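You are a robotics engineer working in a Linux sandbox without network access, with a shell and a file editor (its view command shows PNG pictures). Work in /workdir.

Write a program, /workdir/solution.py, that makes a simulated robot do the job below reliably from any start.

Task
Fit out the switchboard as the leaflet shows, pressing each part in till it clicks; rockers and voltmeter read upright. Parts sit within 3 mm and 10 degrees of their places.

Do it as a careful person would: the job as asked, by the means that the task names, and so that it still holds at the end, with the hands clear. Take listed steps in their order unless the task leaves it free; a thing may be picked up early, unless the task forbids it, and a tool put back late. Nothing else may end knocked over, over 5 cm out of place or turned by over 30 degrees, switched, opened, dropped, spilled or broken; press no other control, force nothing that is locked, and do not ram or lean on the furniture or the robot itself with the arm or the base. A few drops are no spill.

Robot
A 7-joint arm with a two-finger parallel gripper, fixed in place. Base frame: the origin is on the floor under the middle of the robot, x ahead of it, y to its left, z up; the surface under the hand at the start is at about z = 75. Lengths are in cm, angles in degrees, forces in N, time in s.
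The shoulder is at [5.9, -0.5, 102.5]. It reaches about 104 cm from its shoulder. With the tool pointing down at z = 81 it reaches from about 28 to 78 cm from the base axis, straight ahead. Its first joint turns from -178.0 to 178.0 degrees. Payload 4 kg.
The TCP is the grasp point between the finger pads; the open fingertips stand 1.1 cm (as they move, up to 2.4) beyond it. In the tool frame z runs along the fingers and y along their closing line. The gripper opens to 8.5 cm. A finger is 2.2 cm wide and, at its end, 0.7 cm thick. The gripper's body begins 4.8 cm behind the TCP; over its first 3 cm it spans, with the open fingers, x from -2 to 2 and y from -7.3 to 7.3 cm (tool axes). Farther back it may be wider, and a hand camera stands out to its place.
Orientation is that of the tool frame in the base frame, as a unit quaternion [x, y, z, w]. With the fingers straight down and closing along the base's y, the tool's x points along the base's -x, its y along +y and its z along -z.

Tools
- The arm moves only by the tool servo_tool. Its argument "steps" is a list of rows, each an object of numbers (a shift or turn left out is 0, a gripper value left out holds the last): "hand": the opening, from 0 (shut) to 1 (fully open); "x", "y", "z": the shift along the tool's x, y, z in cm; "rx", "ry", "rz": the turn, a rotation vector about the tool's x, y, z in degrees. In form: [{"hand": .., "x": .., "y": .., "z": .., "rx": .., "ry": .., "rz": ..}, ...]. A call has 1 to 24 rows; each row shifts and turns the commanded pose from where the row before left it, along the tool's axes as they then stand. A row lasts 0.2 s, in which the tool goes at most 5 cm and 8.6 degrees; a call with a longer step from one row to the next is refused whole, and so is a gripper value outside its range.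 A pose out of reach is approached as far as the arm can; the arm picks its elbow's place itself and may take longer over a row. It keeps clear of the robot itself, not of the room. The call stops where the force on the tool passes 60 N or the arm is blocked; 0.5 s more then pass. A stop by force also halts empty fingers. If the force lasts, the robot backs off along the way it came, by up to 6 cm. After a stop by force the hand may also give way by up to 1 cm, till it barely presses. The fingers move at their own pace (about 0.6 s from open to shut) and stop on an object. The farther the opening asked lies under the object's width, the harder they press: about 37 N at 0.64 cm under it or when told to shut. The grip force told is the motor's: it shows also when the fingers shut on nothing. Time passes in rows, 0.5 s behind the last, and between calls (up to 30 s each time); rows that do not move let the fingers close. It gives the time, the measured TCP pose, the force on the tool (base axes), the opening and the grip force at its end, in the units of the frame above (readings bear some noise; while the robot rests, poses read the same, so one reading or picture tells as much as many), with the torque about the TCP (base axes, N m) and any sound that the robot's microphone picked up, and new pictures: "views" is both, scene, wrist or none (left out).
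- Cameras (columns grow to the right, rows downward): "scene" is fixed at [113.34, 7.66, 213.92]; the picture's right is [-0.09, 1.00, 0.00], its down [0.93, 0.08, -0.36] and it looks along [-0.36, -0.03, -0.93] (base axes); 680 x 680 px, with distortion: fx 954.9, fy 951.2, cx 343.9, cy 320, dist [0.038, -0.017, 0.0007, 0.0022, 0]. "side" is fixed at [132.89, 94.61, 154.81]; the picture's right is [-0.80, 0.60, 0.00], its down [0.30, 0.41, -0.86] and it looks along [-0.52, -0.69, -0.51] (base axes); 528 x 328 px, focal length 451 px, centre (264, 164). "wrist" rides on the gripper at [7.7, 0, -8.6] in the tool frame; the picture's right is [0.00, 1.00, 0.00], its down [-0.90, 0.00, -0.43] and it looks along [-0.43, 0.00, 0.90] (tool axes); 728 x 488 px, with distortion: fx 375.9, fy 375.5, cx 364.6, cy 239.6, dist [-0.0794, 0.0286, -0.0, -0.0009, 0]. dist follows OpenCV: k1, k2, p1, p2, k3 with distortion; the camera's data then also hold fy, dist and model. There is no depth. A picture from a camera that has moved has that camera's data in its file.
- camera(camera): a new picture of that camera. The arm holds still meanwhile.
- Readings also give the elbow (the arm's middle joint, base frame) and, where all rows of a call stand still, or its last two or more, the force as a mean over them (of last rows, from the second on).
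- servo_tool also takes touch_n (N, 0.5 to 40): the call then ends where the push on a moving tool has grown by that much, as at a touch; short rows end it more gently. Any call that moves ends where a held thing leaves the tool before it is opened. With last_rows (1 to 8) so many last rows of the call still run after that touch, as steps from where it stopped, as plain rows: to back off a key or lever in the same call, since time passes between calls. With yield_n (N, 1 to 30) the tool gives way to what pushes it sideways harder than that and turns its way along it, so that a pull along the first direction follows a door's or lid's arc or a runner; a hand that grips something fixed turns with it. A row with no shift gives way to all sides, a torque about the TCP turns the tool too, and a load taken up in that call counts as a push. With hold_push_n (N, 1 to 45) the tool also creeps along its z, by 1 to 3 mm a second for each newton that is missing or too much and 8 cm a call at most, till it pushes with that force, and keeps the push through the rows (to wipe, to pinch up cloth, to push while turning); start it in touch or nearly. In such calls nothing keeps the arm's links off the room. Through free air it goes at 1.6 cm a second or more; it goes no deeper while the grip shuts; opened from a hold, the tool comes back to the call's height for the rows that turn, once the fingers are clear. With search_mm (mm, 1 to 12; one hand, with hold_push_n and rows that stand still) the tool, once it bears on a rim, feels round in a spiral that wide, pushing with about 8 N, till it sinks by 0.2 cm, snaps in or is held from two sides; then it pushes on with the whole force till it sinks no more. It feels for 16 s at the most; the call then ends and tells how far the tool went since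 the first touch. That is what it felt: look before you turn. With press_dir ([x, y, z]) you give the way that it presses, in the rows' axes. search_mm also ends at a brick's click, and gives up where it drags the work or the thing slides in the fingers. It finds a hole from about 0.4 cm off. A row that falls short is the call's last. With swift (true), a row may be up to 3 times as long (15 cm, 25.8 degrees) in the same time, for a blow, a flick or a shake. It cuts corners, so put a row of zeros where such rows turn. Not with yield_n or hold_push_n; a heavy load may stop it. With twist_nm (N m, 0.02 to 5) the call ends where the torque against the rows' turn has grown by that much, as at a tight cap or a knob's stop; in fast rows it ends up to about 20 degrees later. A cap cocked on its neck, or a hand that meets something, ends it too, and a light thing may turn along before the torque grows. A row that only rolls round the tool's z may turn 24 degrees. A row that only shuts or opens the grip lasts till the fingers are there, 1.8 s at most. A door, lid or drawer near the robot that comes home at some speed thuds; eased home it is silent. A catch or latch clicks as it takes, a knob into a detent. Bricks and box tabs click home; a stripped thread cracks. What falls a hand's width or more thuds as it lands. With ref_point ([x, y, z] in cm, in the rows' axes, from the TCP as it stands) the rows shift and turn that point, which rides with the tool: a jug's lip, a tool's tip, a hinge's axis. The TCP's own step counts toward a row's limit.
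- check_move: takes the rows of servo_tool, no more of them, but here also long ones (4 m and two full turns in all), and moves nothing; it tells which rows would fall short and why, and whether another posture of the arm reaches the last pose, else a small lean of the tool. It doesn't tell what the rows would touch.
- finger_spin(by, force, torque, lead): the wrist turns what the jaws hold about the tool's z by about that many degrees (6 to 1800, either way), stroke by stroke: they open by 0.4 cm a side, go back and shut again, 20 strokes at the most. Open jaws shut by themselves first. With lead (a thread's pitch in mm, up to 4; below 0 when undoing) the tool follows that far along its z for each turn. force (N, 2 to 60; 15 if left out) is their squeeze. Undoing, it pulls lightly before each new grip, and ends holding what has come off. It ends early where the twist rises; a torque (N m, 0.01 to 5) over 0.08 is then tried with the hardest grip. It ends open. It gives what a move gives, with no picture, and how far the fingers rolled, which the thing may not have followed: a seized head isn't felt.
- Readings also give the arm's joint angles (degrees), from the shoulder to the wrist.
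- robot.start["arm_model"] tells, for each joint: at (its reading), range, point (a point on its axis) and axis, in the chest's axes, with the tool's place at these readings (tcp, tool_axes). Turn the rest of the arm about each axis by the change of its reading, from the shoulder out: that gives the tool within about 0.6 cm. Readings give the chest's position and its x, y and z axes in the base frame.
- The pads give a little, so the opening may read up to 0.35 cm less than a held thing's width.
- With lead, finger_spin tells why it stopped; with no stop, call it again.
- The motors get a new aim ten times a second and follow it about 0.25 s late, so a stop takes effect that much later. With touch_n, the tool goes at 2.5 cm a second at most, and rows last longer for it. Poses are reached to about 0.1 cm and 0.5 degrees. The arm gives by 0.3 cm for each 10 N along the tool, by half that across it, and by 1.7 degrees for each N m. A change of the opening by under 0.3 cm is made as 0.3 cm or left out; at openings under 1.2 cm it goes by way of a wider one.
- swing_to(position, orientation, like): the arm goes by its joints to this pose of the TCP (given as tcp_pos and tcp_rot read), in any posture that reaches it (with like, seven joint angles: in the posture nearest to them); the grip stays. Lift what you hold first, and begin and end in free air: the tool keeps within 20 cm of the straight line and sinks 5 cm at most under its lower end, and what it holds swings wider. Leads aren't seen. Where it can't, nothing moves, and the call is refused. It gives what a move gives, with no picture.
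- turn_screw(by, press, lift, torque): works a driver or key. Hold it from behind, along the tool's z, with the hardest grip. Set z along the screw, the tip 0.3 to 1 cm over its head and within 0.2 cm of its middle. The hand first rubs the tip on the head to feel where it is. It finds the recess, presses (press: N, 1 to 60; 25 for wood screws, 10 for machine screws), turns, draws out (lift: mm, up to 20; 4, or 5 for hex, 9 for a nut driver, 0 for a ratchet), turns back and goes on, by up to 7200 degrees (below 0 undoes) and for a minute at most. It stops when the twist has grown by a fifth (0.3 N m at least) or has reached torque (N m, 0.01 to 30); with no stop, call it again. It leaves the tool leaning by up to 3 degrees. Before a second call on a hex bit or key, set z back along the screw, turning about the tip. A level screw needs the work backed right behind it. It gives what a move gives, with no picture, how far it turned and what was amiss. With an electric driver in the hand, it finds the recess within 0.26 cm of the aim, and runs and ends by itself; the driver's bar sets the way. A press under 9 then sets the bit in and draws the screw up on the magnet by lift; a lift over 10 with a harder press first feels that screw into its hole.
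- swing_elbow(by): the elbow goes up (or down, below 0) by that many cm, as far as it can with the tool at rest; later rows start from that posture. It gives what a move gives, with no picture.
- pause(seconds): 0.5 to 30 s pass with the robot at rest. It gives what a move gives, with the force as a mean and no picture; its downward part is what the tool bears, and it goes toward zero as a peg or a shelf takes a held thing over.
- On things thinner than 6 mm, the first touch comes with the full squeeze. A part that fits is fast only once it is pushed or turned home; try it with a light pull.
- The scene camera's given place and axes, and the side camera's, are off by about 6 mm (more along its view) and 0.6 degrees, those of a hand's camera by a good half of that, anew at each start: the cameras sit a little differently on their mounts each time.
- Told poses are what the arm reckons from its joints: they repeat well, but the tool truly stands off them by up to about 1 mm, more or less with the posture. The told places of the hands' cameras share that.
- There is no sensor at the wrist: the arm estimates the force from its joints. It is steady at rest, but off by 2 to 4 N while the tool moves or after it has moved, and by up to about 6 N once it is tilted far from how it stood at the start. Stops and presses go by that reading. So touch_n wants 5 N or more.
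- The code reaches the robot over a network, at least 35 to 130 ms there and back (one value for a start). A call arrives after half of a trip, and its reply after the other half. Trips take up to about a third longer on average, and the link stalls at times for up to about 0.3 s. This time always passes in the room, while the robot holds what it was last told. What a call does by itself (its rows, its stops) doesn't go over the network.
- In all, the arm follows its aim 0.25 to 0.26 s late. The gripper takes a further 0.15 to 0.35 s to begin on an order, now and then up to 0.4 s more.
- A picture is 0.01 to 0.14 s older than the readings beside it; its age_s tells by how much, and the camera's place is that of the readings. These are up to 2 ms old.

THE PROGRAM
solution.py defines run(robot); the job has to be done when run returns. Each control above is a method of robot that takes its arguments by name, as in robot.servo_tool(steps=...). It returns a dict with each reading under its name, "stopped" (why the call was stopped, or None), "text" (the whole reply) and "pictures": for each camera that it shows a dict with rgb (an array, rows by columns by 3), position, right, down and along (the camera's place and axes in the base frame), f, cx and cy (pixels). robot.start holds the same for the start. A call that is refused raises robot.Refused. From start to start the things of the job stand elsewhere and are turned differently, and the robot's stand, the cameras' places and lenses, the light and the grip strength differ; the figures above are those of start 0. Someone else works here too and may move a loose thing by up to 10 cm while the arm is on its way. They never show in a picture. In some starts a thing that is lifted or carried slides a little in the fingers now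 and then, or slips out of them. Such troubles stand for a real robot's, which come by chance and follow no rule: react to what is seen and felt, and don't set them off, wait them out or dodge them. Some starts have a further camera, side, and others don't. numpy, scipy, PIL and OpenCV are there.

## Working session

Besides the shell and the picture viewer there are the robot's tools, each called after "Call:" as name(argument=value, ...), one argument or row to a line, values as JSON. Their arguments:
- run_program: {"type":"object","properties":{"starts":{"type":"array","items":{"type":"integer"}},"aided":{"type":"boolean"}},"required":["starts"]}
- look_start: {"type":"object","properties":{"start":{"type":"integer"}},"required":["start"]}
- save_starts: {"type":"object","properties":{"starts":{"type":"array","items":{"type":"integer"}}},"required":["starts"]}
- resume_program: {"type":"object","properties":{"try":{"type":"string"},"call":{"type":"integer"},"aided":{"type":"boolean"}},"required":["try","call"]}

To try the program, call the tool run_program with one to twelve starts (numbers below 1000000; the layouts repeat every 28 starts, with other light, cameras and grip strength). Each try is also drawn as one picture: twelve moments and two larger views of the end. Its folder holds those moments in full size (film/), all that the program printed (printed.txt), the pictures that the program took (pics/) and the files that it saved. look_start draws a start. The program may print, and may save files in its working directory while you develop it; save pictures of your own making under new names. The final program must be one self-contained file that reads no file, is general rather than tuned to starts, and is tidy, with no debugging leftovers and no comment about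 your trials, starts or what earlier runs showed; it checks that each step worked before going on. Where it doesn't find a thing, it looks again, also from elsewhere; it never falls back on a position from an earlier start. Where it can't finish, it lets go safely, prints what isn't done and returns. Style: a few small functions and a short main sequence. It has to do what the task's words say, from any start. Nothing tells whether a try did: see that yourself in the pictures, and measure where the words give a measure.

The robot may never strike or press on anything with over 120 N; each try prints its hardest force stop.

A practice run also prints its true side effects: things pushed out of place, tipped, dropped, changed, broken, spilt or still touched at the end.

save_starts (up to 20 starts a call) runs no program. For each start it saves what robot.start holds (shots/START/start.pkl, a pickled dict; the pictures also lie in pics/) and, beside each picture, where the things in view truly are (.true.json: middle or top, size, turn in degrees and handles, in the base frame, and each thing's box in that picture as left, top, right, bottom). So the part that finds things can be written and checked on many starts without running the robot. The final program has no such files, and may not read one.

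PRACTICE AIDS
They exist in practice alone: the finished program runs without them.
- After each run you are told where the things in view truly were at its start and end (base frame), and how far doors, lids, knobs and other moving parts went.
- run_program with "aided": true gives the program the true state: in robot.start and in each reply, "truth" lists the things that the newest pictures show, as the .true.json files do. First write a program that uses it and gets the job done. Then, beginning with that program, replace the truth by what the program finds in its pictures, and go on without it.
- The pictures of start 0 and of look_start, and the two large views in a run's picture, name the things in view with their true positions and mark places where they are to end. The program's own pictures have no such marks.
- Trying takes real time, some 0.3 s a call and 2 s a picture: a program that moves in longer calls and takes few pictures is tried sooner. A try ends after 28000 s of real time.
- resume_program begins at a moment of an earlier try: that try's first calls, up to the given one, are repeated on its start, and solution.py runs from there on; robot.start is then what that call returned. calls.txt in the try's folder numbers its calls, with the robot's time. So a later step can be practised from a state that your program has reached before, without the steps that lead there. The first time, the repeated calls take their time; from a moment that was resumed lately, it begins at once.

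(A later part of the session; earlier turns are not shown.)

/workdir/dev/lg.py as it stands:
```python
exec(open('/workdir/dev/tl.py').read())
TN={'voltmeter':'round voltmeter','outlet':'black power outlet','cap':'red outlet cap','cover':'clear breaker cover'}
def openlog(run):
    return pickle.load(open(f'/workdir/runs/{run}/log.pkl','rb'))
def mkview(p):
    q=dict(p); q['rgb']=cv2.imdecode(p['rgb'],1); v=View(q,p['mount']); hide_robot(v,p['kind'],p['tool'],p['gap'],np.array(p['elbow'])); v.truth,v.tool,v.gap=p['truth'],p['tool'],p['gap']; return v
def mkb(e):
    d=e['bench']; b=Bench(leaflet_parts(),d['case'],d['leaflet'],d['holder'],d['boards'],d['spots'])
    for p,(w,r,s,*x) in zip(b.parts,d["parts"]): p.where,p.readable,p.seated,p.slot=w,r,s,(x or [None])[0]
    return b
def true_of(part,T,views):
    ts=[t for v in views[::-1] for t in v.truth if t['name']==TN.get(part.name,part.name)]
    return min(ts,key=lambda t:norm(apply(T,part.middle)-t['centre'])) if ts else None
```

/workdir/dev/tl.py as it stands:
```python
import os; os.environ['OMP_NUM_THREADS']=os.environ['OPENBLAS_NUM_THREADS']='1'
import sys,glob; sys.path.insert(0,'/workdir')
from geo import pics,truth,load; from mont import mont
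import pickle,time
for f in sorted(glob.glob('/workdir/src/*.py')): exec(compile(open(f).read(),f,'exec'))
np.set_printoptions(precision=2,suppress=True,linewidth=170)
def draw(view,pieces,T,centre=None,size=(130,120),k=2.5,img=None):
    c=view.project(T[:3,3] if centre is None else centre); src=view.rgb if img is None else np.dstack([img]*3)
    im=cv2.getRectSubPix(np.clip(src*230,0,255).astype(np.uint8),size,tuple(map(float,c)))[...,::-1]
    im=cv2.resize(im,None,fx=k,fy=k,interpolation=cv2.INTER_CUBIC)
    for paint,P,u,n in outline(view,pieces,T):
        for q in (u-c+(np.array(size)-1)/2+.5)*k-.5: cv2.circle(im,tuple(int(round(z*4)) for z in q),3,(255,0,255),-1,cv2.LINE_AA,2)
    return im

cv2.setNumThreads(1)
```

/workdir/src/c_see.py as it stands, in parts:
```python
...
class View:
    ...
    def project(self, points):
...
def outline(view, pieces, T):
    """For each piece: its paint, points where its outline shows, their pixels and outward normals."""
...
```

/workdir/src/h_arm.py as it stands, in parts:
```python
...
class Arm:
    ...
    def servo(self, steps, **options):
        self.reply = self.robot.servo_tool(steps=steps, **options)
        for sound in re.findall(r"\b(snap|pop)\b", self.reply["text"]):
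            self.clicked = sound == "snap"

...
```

```bash
cd /workdir; sed -n '/PLAN.*cover/,$p' runs/018_start30/trace.txt | grep -E -v '#[0-9].*(n=[0-9]+  p|swing).* $' | grep -v -E 'hover|refit' | head -50 | sed -e "s/servo_tool //" -e 's/el=.*j7=[-0-9]*//' -e 's/stopped in row.*force on.*//' | cut -c1-180
```

```text
 720.1 PLAN 111 cover seat Y w3.8+1.5 tilt 0>10 readable True tip [-0.    0.    1.05] pick [ 60.87 -17.23  79.24] place [ 54.86 -57.13  82.29] cpu 0.3
 731.0    #452 n=6 {'touch_n': 7} p=[ 60.89 -17.29  79.26] F=[-1.1  1.2 -0.7] gap=5.33  
 733.6    #454 n=3  p=[ 60.86 -17.23  82.31] F=[-0.5  0.3 -1. ] gap=0.0  stopped in row 3: the held thing left the tool; the commanded pose is now the measured one
 734.5 SETBACK cover <run_path>.Setback: it slipped out
 749.2 update 114 cover size 22 cpu 1.7 seen [-0.1  -0.    0.01] tilt 0/0 yaw 83/-97
 749.2 PLAN 115 cover seat Y w3.8+1.5 tilt 0>10 readable True tip [-0.    0.    1.05] pick [ 60.9  -17.3   79.24] place [ 54.86 -57.13  82.29] cpu 0.1
 759.9    #472 n=6 {'touch_n': 7} p=[ 60.95 -17.3   79.26] F=[ 0.3  0.9 -2.3] gap=5.33  
 766.2 carried 118 sup 0.37 case 0.66 [0.04 0.01 0.02] tilt 10/10 yaw 46/-134
 768.7    #477 n=6 {'touch_n': 7} p=[ 54.92 -57.11  82.95] F=[-1.8  0.6  0.1] gap=3.81  
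 769.6    #478 n=1 {'touch_n': 7} p=[ 54.89 -57.05  82.89] F=[ 0.9 -0.4  2.2] gap=3.81  
 771.3    #479 n=5 {'hold_push_n': 9} p=[ 54.92 -57.14  82.67] F=[ 1.2 -0.7  7.9] gap=3.81  
 772.9    #480 n=5 {'hold_push_n': 26} p=[ 55.02 -57.25  82.48] F=[-2.4  1.8 22.6] gap=3.88  
 774.6    #481 n=5 {'hold_push_n': 4} p=[ 55.01 -57.23  82.49] F=[ 2.  -2.9  3.7] gap=3.88  
 779.3    #484 n=5 {'touch_n': 7} p=[ 54.83 -57.11  82.76] F=[ 0.8 -1.5  0.9] gap=3.88  
 780.9    #485 n=5 {'hold_push_n': 9} p=[ 54.82 -57.09  82.75] F=[-0.1  2.   8. ] gap=3.88  
 782.6    #486 n=5 {'hold_push_n': 33} p=[ 55.04 -57.33  82.26] F=[-0.9  2.1 26.9] gap=3.97  
 784.2    #487 n=5 {'hold_push_n': 4} p=[ 55.03 -57.28  82.28] F=[ 3.5 -2.5  4.8] gap=3.97  
 787.3 SETBACK cover <run_path>.Setback: it did not click
 791.1 carried 119 sup 0.91 case 0.00 [ 0.09  0.02 -0.23] tilt 0/6 yaw 45/-135
 793.4    #493 n=7 {'touch_n': 7} p=[ 23.54 -66.51  79.2 ] F=[0.4 1.9 1. ] gap=3.97  
 805.0 update 120 cover size 22 cpu 1.5 seen [0.02 0.1  0.01] tilt 0/0 yaw 45/-135
 805.0 PLAN 121 cover seat Y w3.8+1.5 tilt 0>10 readable True tip [-0.    0.    1.05] pick [ 23.52 -66.5   79.24] place [ 54.86 -57.13  82.29] cpu 0.1
 813.5    #508 n=6 {'touch_n': 7} p=[ 23.49 -66.49  79.28] F=[0.6 0.6 1.4] gap=5.33  
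 819.3 carried 124 sup 0.30 case 0.66 [0.05 0.04 0.06] tilt 10/10 yaw 46/-134
 822.1    #513 n=6 {'touch_n': 7} p=[ 54.88 -57.13  82.89] F=[0.7 0.3 0.6] gap=3.81  
 823.7    #514 n=5 {'hold_push_n': 9} p=[ 54.96 -57.18  82.69] F=[ 2.9 -0.1  8.2] gap=3.81  
 825.3    #515 n=5 {'hold_push_n': 26} p=[ 55.01 -57.25  82.51] F=[ 0.1  2.4 23.2] gap=3.84  
 827.0    #516 n=5 {'hold_push_n': 4} p=[ 55.02 -57.21  82.59] F=[ 5.2 -2.3  5.1] gap=3.84  
 831.7    #519 n=5 {'touch_n': 7} p=[ 54.87 -57.09  82.85] F=[0.6 0.5 1.1] gap=3.84  
 833.3    #520 n=5 {'hold_push_n': 9} p=[ 54.86 -57.09  82.7 ] F=[1.  0.5 7.3] gap=3.84  
 835.5    #521 n=5 {'hold_push_n': 33} p=[ 55.04 -57.33  82.29] F=[-0.3  1.1 26.4] gap=3.97  
 837.1    #522 n=5 {'hold_push_n': 4} p=[ 55.04 -57.24  82.33] F=[ 4.1 -5.   4.6] gap=3.97  
 840.2 SETBACK cover <run_path>.Setback: it did not click
 844.2 carried 125 sup 0.90 case 0.00 [ 0.09  0.01 -0.19] tilt 0/6 yaw 45/-135
 846.6    #528 n=7 {'touch_n': 7} p=[ 23.57 -66.49  79.27] F=[-0.1  1.3 -1.8] gap=3.91  
 858.3 update 126 cover size 22 cpu 1.7 seen [0.   0.06 0.01] tilt 0/0 yaw 45/-135
 858.3 PLAN 127 cover seat Y w3.8+1.5 tilt 0>10 readable True tip [-0.    0.    1.05] pick [ 23.5  -66.44  79.24] place [ 54.86 -57.13  82.29] cpu 0.1
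 866.9    #543 n=7 {'touch_n': 7} p=[ 23.51 -66.47  79.28] F=[ 1.6  0.1 -0.9] gap=5.33  
 872.7 carried 130 sup 0.28 case 0.65 [-0.02 -0.01 -0.01] tilt 10/10 yaw 45/-135
 874.9    #548 n=6 {'touch_n': 7} p=[ 54.89 -57.09  82.89] F=[1.6 0.6 2.5] gap=3.81  
 876.6    #549 n=5 {'hold_push_n': 9} p=[ 54.94 -57.15  82.65] F=[ 1.1 -2.2  7.2] gap=3.81  
 878.2    #550 n=5 {'hold_push_n': 26} p=[ 54.99 -57.24  82.48] F=[-2.5  2.1 23.8] gap=3.84  
 879.9    #551 n=5 {'hold_push_n': 4} p=[ 54.99 -57.23  82.52] F=[ 1.7 -3.1  4.5] gap=3.84  
 884.9    #554 n=5 {'touch_n': 7} p=[ 54.9  -57.12  82.82] F=[ 0.7  1.8 -0.9] gap=3.84  
 886.8    #555 n=5 {'hold_push_n': 9} p=[ 54.97 -57.24  82.48] F=[ 3.4 -2.3  5.4] gap=3.84  
 888.4    #556 n=5 {'hold_push_n': 33} p=[ 55.07 -57.31  82.26] F=[-1.3  3.3 28.5] gap=3.97  
 890.0    #557 n=5 {'hold_push_n': 4} p=[ 55.03 -57.28  82.29] F=[ 4.  -2.   5.2] gap=3.97  
 893.3 SETBACK cover <run_path>.Setback: it did not click
 897.0 carried 131 sup 0.72 case 0.00 [ 0.01 -0.01 -0.03] tilt 0/1 yaw 45/-135
 899.1    #563 n=6 {'touch_n': 7} p=[ 23.52 -66.45  79.2 ] F=[0.1 0.  0.9] gap=3.81  
```

```bash
cd /workdir; sed -n '/def draw/,/^$/p' dev/tl.py; cat > dev/show.py <<'E'
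"""show.py OUT RUN:logindex[:view] ... crops round the part with its outline, plus a paint map"""
exec(open('/workdir/dev/lg.py').read())
def crop(im,c,r=90,s=2):
    x,y=int(c[0]),int(c[1]); im=cv2.copyMakeBorder(im,r+400,r+400,r+400,r+400,0); x=np.clip(x,-300,1000); y=np.clip(y,-300,800)
    return cv2.resize(im[y+400:y+400+2*r,x+400:x+400+2*r],None,fx=s,fy=s,interpolation=cv2.INTER_CUBIC)
cols=[]
for a in sys.argv[3:]:
    run,k,*w=a.split(':'); L,P=openlog(run); e=L[int(k)]; b=mkb(e); part=b.parts[e['part']]
    for i in ([e['views'][int(w[0])]] if w else e['views']):
        v=mkview(P[i]); ts=[t for t in v.truth if t['name']==TN.get(part.name,part.name)]
        c=v.project(ts[0]['centre'] if ts else part.centre); raw=cv2.imdecode(P[i]['rgb'],1)[...,::-1]
        pm=np.dstack([(np.clip(v.paint(sys.argv[2]),0,1)*255).astype(np.uint8)]*3)
        if part.where is not None:
            for paint,pts,px,n in outline(v,part.pieces,part.where):
                for p in px.round().astype(int): cv2.circle(pm,tuple(map(int,p)),1,(0,0,255),-1)
        cols.append(np.vstack([crop(np.ascontiguousarray(raw),c,80),crop(pm,c,80)]))
cv2.imwrite(sys.argv[1],np.hstack(cols))
E
python3 dev/show.py v/a.png white 018_start51:4 018_start51:5:0; python3 dev/show.py v/b.png black 018_start46:21 018_start46:22
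```

```text
def draw(view,pieces,T,centre=None,size=(130,120),k=2.5,img=None):
    c=view.project(T[:3,3] if centre is None else centre); src=view.rgb if img is None else np.dstack([img]*3)
    im=cv2.getRectSubPix(np.clip(src*230,0,255).astype(np.uint8),size,tuple(map(float,c)))[...,::-1]
    im=cv2.resize(im,None,fx=k,fy=k,interpolation=cv2.INTER_CUBIC)
    for paint,P,u,n in outline(view,pieces,T):
        for q in (u-c+(np.array(size)-1)/2+.5)*k-.5: cv2.circle(im,tuple(int(round(z*4)) for z in q),3,(255,0,255),-1,cv2.LINE_AA,2)
    return im
```

View /workdir/v/a.png

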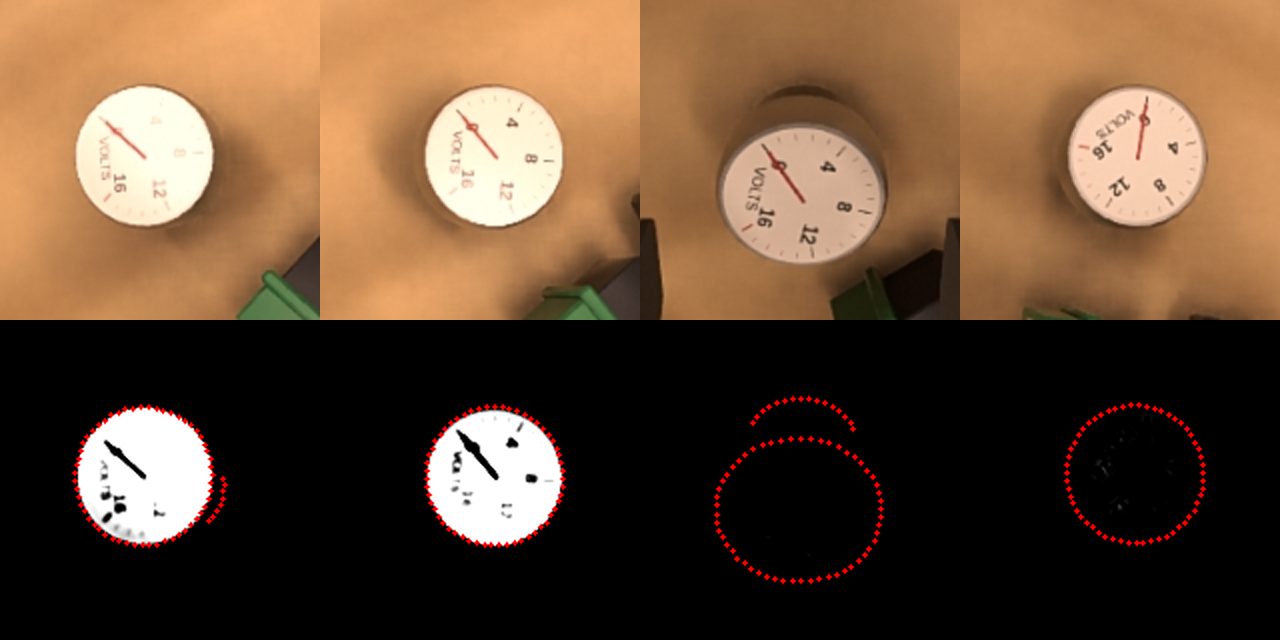

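View /workdir/v/b.png

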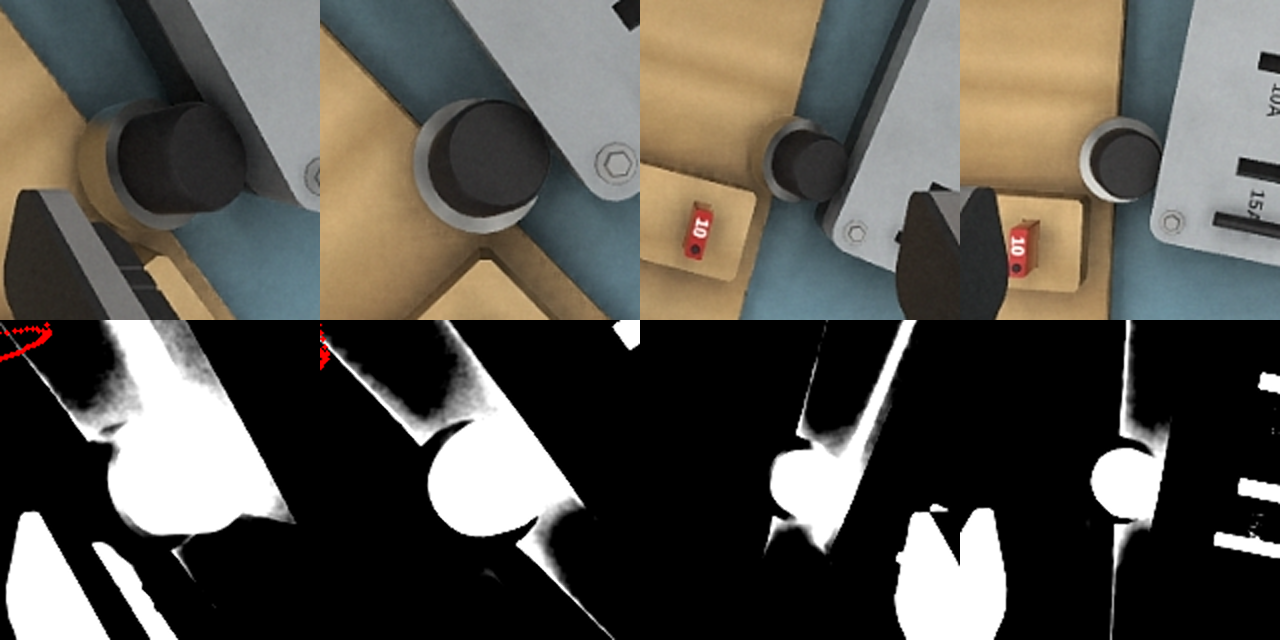

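```bash
cd /workdir; wc -l src/*; cat src/a_head.py src/b_parts.py src/c_see.py
```

```text
   84 src/a_head.py
  109 src/b_parts.py
  210 src/c_see.py
  302 src/d_find.py
   91 src/e_body.py
  113 src/f_bench.py
  232 src/g_plan.py
  111 src/h_arm.py
  281 src/i_job.py
 1533 total
"""Fit out the pontoon switchboard as its leaflet shows.

Each part is found by fitting its shape to hand-camera pictures, stood up on a
free spot of the mat if it lies, set over its place and pressed in till it clicks.
Lengths are in cm and angles in degrees; a pose is a 4 x 4 matrix in the base frame.
"""
import itertools
import math
import re
from collections import namedtuple
from contextlib import suppress
from dataclasses import dataclass, field
from functools import lru_cache

import cv2
import numpy as np
from numpy.linalg import inv, norm
from scipy.spatial.transform import Rotation

# ---------------------------------------------------------------- geometry

X, Y, Z = np.eye(3)


def unit(v):
    return np.asarray(v, float) / norm(v)


def turn(axis, degrees):
    return cv2.Rodrigues(math.radians(degrees) * np.asarray(axis, float))[0]


def pose(place=(0, 0, 0), axes=np.eye(3)):
    T = np.eye(4)
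    T[:3, :3], T[:3, 3] = axes, place
    return T


def apply(T, points):
    return np.asarray(points, float) @ T[:3, :3].T + T[:3, 3]


def shifted(T, by):
    return pose(T[:3, 3] + by, T[:3, :3])


def twisted(T, twist):
    """T moved by a shift and a rotation vector (radians) about its own origin."""
    return pose(T[:3, 3] + twist[:3], cv2.Rodrigues(twist[3:])[0] @ T[:3, :3])


def rotation_vector(R):
    return Rotation.from_matrix(R).as_rotvec(degrees=True)


def angle(a, b):
    return math.degrees(math.acos(np.clip(unit(a) @ unit(b), -1, 1)))


def heading(v):
    return math.degrees(math.atan2(v[1], v[0]))


def wrap(degrees):
    return (degrees + 180) % 360 - 180


def facing(direction):
    """The shortest turn that takes the z axis to this direction."""
    return turn(unit(np.cross(Z, direction) + 1e-9 * X), angle(Z, direction))


def slab(width, length, *heights, at=(0, 0)):
    """Corners of a rectangle at each of the heights."""
    return np.array([(at[0] + a * width / 2, at[1] + b * length / 2, z)
                     for z in heights for a in (-1, 1) for b in (-1, 1)], float)


def disc(diameter, *heights, at=(0, 0)):
    """Points on a circle at each of the heights."""
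    a = np.linspace(0, 2 * np.pi, 32, endpoint=False)
    return np.vstack([np.c_[at[0] + diameter / 2 * np.cos(a), at[1] + diameter / 2 * np.sin(a), 0 * a + z]
                      for z in heights])


# ---------------------------------------------------------------- the things of the job

TABLE, BOARD_TOP, HOLDER_TOP, PANEL = 75.0, 75.9, 77.35, 79.0
PITCH, ROCKER_ROW, BREAKER_ROW, ROUND_ROW = 4.4, 0.4, -6.4, 6.8    # places on the panel; its +y reads as up
LEAFLET_LEAN = turn(X, 63)
BUTTON = np.array([0, 0.55, 1.87])    # the dark button on a breaker

# A shape is a list of convex pieces, each a paint (None if it hardly shows) and its corners.
CASE = ([("light", np.vstack([disc(2, 0, at=(x, y)) for x in (-11.5, 11.5) for y in (-9.5, 9.5)]))]
        + [("dark", disc(2.96, 0.001, at=(x, ROUND_ROW))) for x in (-5, 5)]
        + [("dark", slab(2.12, 3.67, 0.001, at=(k * PITCH, ROCKER_ROW))) for k in range(-2, 3)]
        + [("dark", slab(0.76, 2.06, 0.001, at=(k * PITCH, BREAKER_ROW))) for k in range(-2, 3)])
LEAFLET = [("white", slab(42, 29.7, 0, 0.01, at=(0, 14.85)) @ LEAFLET_LEAN.T)]


# A way to take a part: the line the fingers close along, the width there, the points that the pads
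# can bear on, and whether it will do to press the part in.
Grip = namedtuple("Grip", "axis width zone firm")


@dataclass(eq=False)
class Part:
    """A part's own origin lies where it comes to bear, and its z points out of its seat."""
    name: str
    kind: str
    pieces: list
    grips: list
    lying: list              # the directions in it that can point up while it lies on its side
    seat: tuple              # on the panel
    spins: tuple             # the turns about its z in which it may be seated
    where: np.ndarray = None
    readable: bool = True    # False while it is not known which way up it reads
    slot: np.ndarray = None  # its place in the holder
    seated: bool = False
    setbacks: int = 0

    @property
    def corners(self):
        return np.vstack([corners for _, corners in self.pieces])

    @property
    def middle(self):
        return (self.corners.min(0) + self.corners.max(0)) / 2

    @property
    def centre(self):
        return apply(self.where, self.middle)

    @property
    def head(self):
        """The pieces that still show when it stands in a hole."""
        return [(paint, np.maximum(c, [-99, -99, 0])) for paint, c in self.pieces if c[:, 2].max() > 0]


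def face(low, high):
    """Points spread evenly between two corners."""
    return np.array(list(itertools.product(*[np.unique(np.linspace(a, b, 7)) for a, b in zip(low, high)])))


def tipped(tilt, spins):
    return [turn(Z, spin) @ turn(Y, tilt) @ Z for spin in spins]


def round_part(name, pieces, lying, seat, spins):
    corners = np.vstack([c for _, c in pieces])
    low, (radius, _, top) = corners[:, 2].min(), corners.max(0)
    rim = face((0, -0.2, 0.1), (0, 0.2, top - 0.05))
    grips = [Grip(turn(Z, a) @ X, 2 * radius, rim @ turn(Z, a).T, True) for a in range(0, 180, 15)]
    grips.append(Grip(Z, top - low, face((-0.9, -0.9, 0), (0.9, 0.9, 0)) + (top + low) / 2 * Z, False))
    return Part(name, name, pieces, grips, tipped(lying, range(0, 360, 15)), seat, spins)


def rocker(colour, slot):
    paddle = np.vstack([slab(2.25, 3.95, 0.34), slab(2.25, 0, 1.05, at=(0, -1.97)), slab(2.25, 0.7, 1.5, at=(0, 1.62))])
    pieces = [("black", slab(2.1, 3.56, -1.78, 0)), (colour, slab(2.5, 4.36, 0, 0.34)), (colour, paddle)]
    grips = [Grip(X, 2.4, face((0, -1, 0.3), (0, 1, 1.25)), True),
             Grip(Y, 4.3, face((-1.05, 0, 0), (1.05, 0, 0.9)), True),
             Grip(Z, 3.2, face((-1, -0.4, -0.15), (1, 1.7, -0.15)), False)]
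    return Part(f"{colour} rocker", "rocker", pieces, grips, tipped(82, (0, 180)), (slot * PITCH, ROCKER_ROW, 0), (0,))


def breaker(colour, slot):
    grips = [Grip(X, 0.7, face((0, -0.95, 0.5), (0, 0.95, 1.8)), True), Grip(Y, 2.0, face((-0.3, 0, 0.5), (0.3, 0, 1.8)), True)]
    pieces = [*[("metal", slab(0.1, 0.55, -1.45, -0.85, at=(0, y))) for y in (-0.47, 0.47)],
              ("dark", BUTTON + disc(0.42, 0)), (colour, slab(0.7, 2, -0.85, 1.85))]
    return Part(f"{colour} breaker", "breaker", pieces, grips, tipped(90, (0, 180)), (slot * PITCH, BREAKER_ROW, 0), (0, 180))


def cover():
    grips = [Grip(Y, 3.8, face((x - 1, 0, 1), (x + 1, 0, 2.7)), x == 0) for x in (0, -2, 2, -4, 4)]
    pieces = [(None, np.vstack([slab(23.3, 3.8, 0, 2.8), slab(8, 3.8, 0, 2.8)])), ("smoke", slab(23.3, 3.8, 2.81))]
    return Part("cover", "cover", pieces, grips, [], (0, BREAKER_ROW, 0), (0, 180))


def leaflet_parts():
    """The parts in the leaflet's order, each with its place."""
    any_spin, body = tuple(range(0, 360, 15)), ("black", disc(2.86, -1.76, 0))
    dial = [body, ("metal", disc(3.7, 0, 1.2)), ("white", disc(3.5, 1.21))]
    return [round_part("voltmeter", dial, 76, (-5, ROUND_ROW, 0), (0,)),
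            round_part("outlet", [body, ("black", disc(3.68, 0, 1.2))], 76, (5, ROUND_ROW, 0), any_spin),
            round_part("cap", [("red", disc(2.05, -0.85, 0)), ("red", disc(3.28, 0, 1.02))], 54, (5, ROUND_ROW, 1.2), any_spin),
            *[rocker(colour, k - 2) for k, colour in enumerate(["green", "white", "blue", "red", "yellow"])],
            *[breaker(colour, k - 2) for k, colour in enumerate(["orange", "orange", "red", "red", "blue"])],
            cover()]


def one_of(kind):
    return next(part for part in leaflet_parts() if part.kind == kind)
# ---------------------------------------------------------------- pictures

MAT = np.array([0.46, 0.574, 0.614])    # the mat's colour in a balanced picture


def ramp(value, level, width):
    return np.clip((value - level) / width + 0.5, 0, 1)


def colour_left(warmth):
    """The share of the bare wood's or mat's colour that each pixel has."""
    wood = warmth[(warmth > 0.36) & (warmth < 0.6)]
    return warmth / np.where(warmth > 0, np.median(wood) if wood.size > 2000 else 0.45, -0.25)


def paint_map(rgb, glare, paint):
    """How much each pixel of a balanced picture looks like this paint, from 0 to 1."""
    r, g, b = cv2.split(rgb)
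    top, low = np.maximum(np.maximum(r, g), b), np.minimum(np.minimum(r, g), b)
    scale = top + 0.02
    saturation, warmth = (top - low) / scale, (r - b) / scale
    rules = {
        "green": lambda: ramp((g - np.maximum(r, b)) / scale, 0.1, 0.1),
        "blue": lambda: ramp((b - g) / scale, 0.16, 0.1),
        "red": lambda: ramp((r - g - abs(g - b)) / scale, 0.2, 0.16),
        "yellow": lambda: ramp((g - b) / scale, 0.42, 0.1) * ramp(g / scale, 0.68, 0.06),
        "orange": lambda: ramp(colour_left(warmth), 1.28, 0.5) * ramp((g - b) / (abs(r - b) + 0.02), 0.33, 0.1) * ramp(-g / scale, -0.8, 0.06),
        "black": lambda: ramp(-top - (top - low), -0.37, 0.12) * ramp(-saturation, -0.42, 0.14),
        "white": lambda: ramp(-abs(warmth - 0.06), -0.17, 0.08) * ramp(-saturation, -0.25, 0.08) * ramp(top, 0.42, 0.1),
        "mat": lambda: ramp(-abs(warmth + 0.25), -0.07, 0.05) * ramp(-abs((b - g) / scale - 0.06), -0.07, 0.04),
        "wood": lambda: ramp(-abs(warmth - 0.39), -0.19, 0.06) * ramp(g / scale, 0.66, 0.04) * ramp(top, 0.42, 0.1),
        "clear": lambda: np.maximum(ramp(-abs(colour_left(warmth) - 0.6), -0.24, 0.16) * ramp(top, 0.32, 0.1), glare),
        "smoke": lambda: -2.5 * np.log(scale) - 2 * colour_left(warmth),
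        "dark": lambda: -2.5 * np.log(scale),
        "light": lambda: 2.5 * np.log(r + 0.02),
    }
    return rules["white" if paint == "metal" else paint]().astype(np.float32)


class View:
    """A colour-balanced picture with its camera."""

    def __init__(self, picture, mount=np.eye(4)):
        axes = np.column_stack([picture["right"], picture["down"], picture["along"]])
        self.told = pose(picture["position"], Rotation.from_matrix(axes).as_matrix())
        self.camera = self.told @ mount
        self.K = np.array([[picture["f"], 0, picture["cx"]], [0, picture.get("fy", picture["f"]), picture["cy"]], [0, 0, 1]])
        self.distortion = np.array(picture.get("dist", [0] * 5), float)
        rgb = cv2.GaussianBlur(np.asarray(picture["rgb"], np.float32), (0, 0), 0.7)
        r, g, b = rgb[::3, ::3].reshape(-1, 3).T
        mat = (g > 1.12 * r) & (b > 1.05 * r) & (b < 1.25 * g) & (r > 35)
        seen = np.median([r[mat], g[mat], b[mat]], axis=1) if mat.mean() > 0.02 else 230 * MAT
        self.rgb = (rgb * MAT / seen).astype(np.float32)
        self.glare = ramp(rgb.min(2), 235, 20)
        self.free = np.ones(rgb.shape[:2], np.float32)    # 0 where the hand hides the view
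        self.maps = {}

    @property
    def eye(self):
        return self.camera[:3, 3]

    def paint(self, paint):
        if paint not in self.maps:
            self.maps[paint] = paint_map(self.rgb, self.glare, paint)
        return self.maps[paint]

    def project(self, points):
        local = (np.asarray(points, float) - self.eye) @ self.camera[:3, :3]
        depth = np.maximum(local[..., 2], 0.1)
        x, y = np.clip(local[..., 0] / depth, -2.5, 2.5), np.clip(local[..., 1] / depth, -2.5, 2.5)
        k1, k2, p1, p2, k3 = self.distortion
        r2 = x * x + y * y
        gain = 1 + r2 * (k1 + r2 * (k2 + r2 * k3))
        u = x * gain + 2 * p1 * x * y + p2 * (r2 + 2 * x * x)
        v = y * gain + 2 * p2 * x * y + p1 * (r2 + 2 * y * y)
        return np.stack([self.K[0, 0] * u + self.K[0, 2], self.K[1, 1] * v + self.K[1, 2]], -1)

    def point_at(self, pixel, height):
        """Where the pixel's ray meets a level plane."""
        x, y = cv2.undistortPoints(np.array([[pixel]], float), self.K, self.distortion).ravel()
        ray = self.camera[:3, :3] @ [x, y, 1]
        return self.eye + ray * (height - self.eye[2]) / min(ray[2], -0.05)

    def cover(self, image, corners, value, margin=0):
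        """Fill the part of `image` that a convex body covers."""
        hull = cv2.convexHull(self.project(corners).round().astype(np.int32))
        cv2.fillConvexPoly(image, hull, value)
        if margin:
            cv2.polylines(image, [hull], True, value, 2 * margin)

    def shown(self, paint, points):
        """How much of the paint shows at these points in space."""
        return sample(self.paint(paint) * self.free, self.project(points))


def grid(frame, width, length, step):
    """Points on the x-y plane of a frame: rows along its y, columns along its x."""
    x, y = np.meshgrid(*[np.arange(step / 2 - side / 2, side / 2, step) for side in (width, length)])
    return apply(frame, np.stack([x, y, 0 * x], -1))


def sample(image, pixels):
    pixels = np.asarray(pixels, np.float32)
    values = cv2.remap(image, pixels if pixels.ndim == 3 else pixels[None], None, cv2.INTER_LINEAR)
    return values if pixels.ndim == 3 else values[0]


# ---------------------------------------------------------------- fitting shapes to pictures

ANY_WAY = np.eye(6)
UPRIGHT = ANY_WAY[:, [0, 1, 2, 5]]
ON_TABLE = ANY_WAY[:, [0, 1, 5]]


def back_to_front(pieces, eye_height):
    """The pieces of a shape are convex and stacked along its z."""
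    return sorted(pieces, key=lambda p: -max(p[1][:, 2].min() - eye_height, eye_height - p[1][:, 2].max()))


def within(polygon, points):
    sides, offsets = np.roll(polygon, -1, 0) - polygon, points[:, None] - polygon
    return (sides[:, 0] * offsets[..., 1] - sides[:, 1] * offsets[..., 0] >= 0).all(1)


def outline(view, pieces, T):
    """For each piece: its paint, points where its outline shows, their pixels and outward normals."""
    def flat(points):
        return (points[:, :2] - view.eye[:2]) / np.maximum(view.eye[2] - points[:, 2:], 0.5)

    eye_height, layers = apply(inv(T), view.eye)[2], []
    for paint, corners in back_to_front(pieces, eye_height):
        if np.ptp(corners[:, 2]) > 0 or eye_height > corners[0, 2]:
            corners = apply(T, corners)
            layers.append((paint, corners[cv2.convexHull(flat(corners).astype(np.float32), returnPoints=False).ravel()]))
    for index, (paint, ring) in enumerate(layers):
        if paint is None or (paint == "metal" and T[2, 2] > 0.7):    # upright chrome mirrors the table
            continue
        sides = np.roll(ring, -1, 0) - ring
        lengths = norm(sides, axis=1) + 1e-9
        ends = np.cumsum(lengths)
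        steps = np.arange(0.1, ends[-1], 0.2)
        side = np.searchsorted(ends, steps)
        along = sides[side] / lengths[side, None]
        points = ring[side] + along * (steps - ends[side] + lengths[side])[:, None]
        tangent = flat(points + 0.01 * along) - flat(points)
        beyond = flat(points) + 0.004 * tangent[:, ::-1] * [1, -1] / (norm(tangent, axis=1, keepdims=True) + 1e-12)
        shows = np.ones(len(points), bool)
        for other, (other_paint, other_ring) in enumerate(layers):
            if other > index or (other < index and other_paint == paint):
                shows &= ~within(flat(other_ring), beyond)
        pixels = view.project(points)
        tangent = view.project(points + 0.01 * along) - pixels
        normals = tangent[:, ::-1] * [-1, 1] / (norm(tangent, axis=1, keepdims=True) + 1e-12)
        shows &= np.minimum(sample(view.free, pixels + 3 * normals), sample(view.free, pixels - 3 * normals)) > 0.9
        if shows.any():
            yield paint, points[shows], pixels[shows], normals[shows]


def nearest_edges(view, paint, pixels, normals, reach):
    """How far along each normal the paint ends in the picture (NaN where it does not)."""
    steps = np.arange(-reach - 2.5, reach + 2.6, 0.5)
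    line = pixels[:, None] + steps[:, None] * normals[:, None]
    colour, amount = sample(view.rgb, line), sample(view.paint(paint), line)
    slope = norm(colour[:, 6:-4] - colour[:, 4:-6], axis=2)
    drop = np.clip(amount[:, :-10] - amount[:, 10:], 0, 1) * (sample(view.free, line[:, 5:-5]) > 0.9)
    strength = slope * drop
    best = (strength * (1 - 0.5 * (steps[5:-5] / reach) ** 2)).argmax(1).clip(1, len(steps) - 12)
    rows = np.arange(len(best))
    before, peak, after = (strength[rows, best + k] for k in (-1, 0, 1))
    fraction = np.clip(0.5 * (before - after) / np.minimum(before - 2 * peak + after, -1e-9), -2, 2)
    found = (drop[rows, best] > 0.15) & (slope[rows, best] > 0.012)
    return np.where(found, steps[5:-5][best] + 0.5 * fraction, np.nan)


def edge_equations(view, pieces, T, reach):
    """Outline points, how their pixels move outward as they shift, and how far out their edges lie."""
    rows = [(np.zeros((0, 3)), np.zeros((0, 3)), np.zeros(0))]
    for paint, points, pixels, normals in outline(view, pieces, T):
        gains = np.stack([((view.project(points + 0.01 * e) - pixels) * normals).sum(1) / 0.01 for e in (X, Y, Z)], 1)
        rows.append((points, gains, nearest_edges(view, paint, pixels, normals, reach)))
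    return [np.concatenate(column) for column in zip(*rows)]


def twist_rows(points, gains, centre):
    return np.hstack([gains, np.cross(points - centre, gains)])


def robust_solve(A, b, scale, damping):
    A, b = A[np.isfinite(b)], b[np.isfinite(b)]
    x = np.zeros(A.shape[1])
    for spread in (3 * scale, 1.5 * scale, scale, scale):
        weighted = A.T / (1 + ((b - A @ x) / spread) ** 2) ** 2
        x = np.linalg.solve(weighted @ A + damping * np.eye(len(x)), weighted @ b)
    return x


def refine(views, pieces, T, freedom=ANY_WAY, reaches=(9, 7, 5, 4, 3, 2)):
    """Move the shape, within its freedom, till its outline lies on the pictures' edges."""
    for reach in reaches:
        points, gains, offsets = map(np.concatenate, zip(*[edge_equations(v, pieces, T, reach) for v in views]))
        A = twist_rows(points, gains, T[:3, 3]) @ freedom
        T = twisted(T, freedom @ robust_solve(A, offsets, reach / 3, 30.0 * reach))
    return T


def support(views, pieces, T, reach=3):
    """The share of the shape's outline that the pictures bear out."""
    offsets = np.concatenate([edge_equations(view, pieces, T, reach)[2] for view in views])
    return np.nansum(np.exp(-(2 * offsets / reach) ** 2)) / (len(offsets) + 5)
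```

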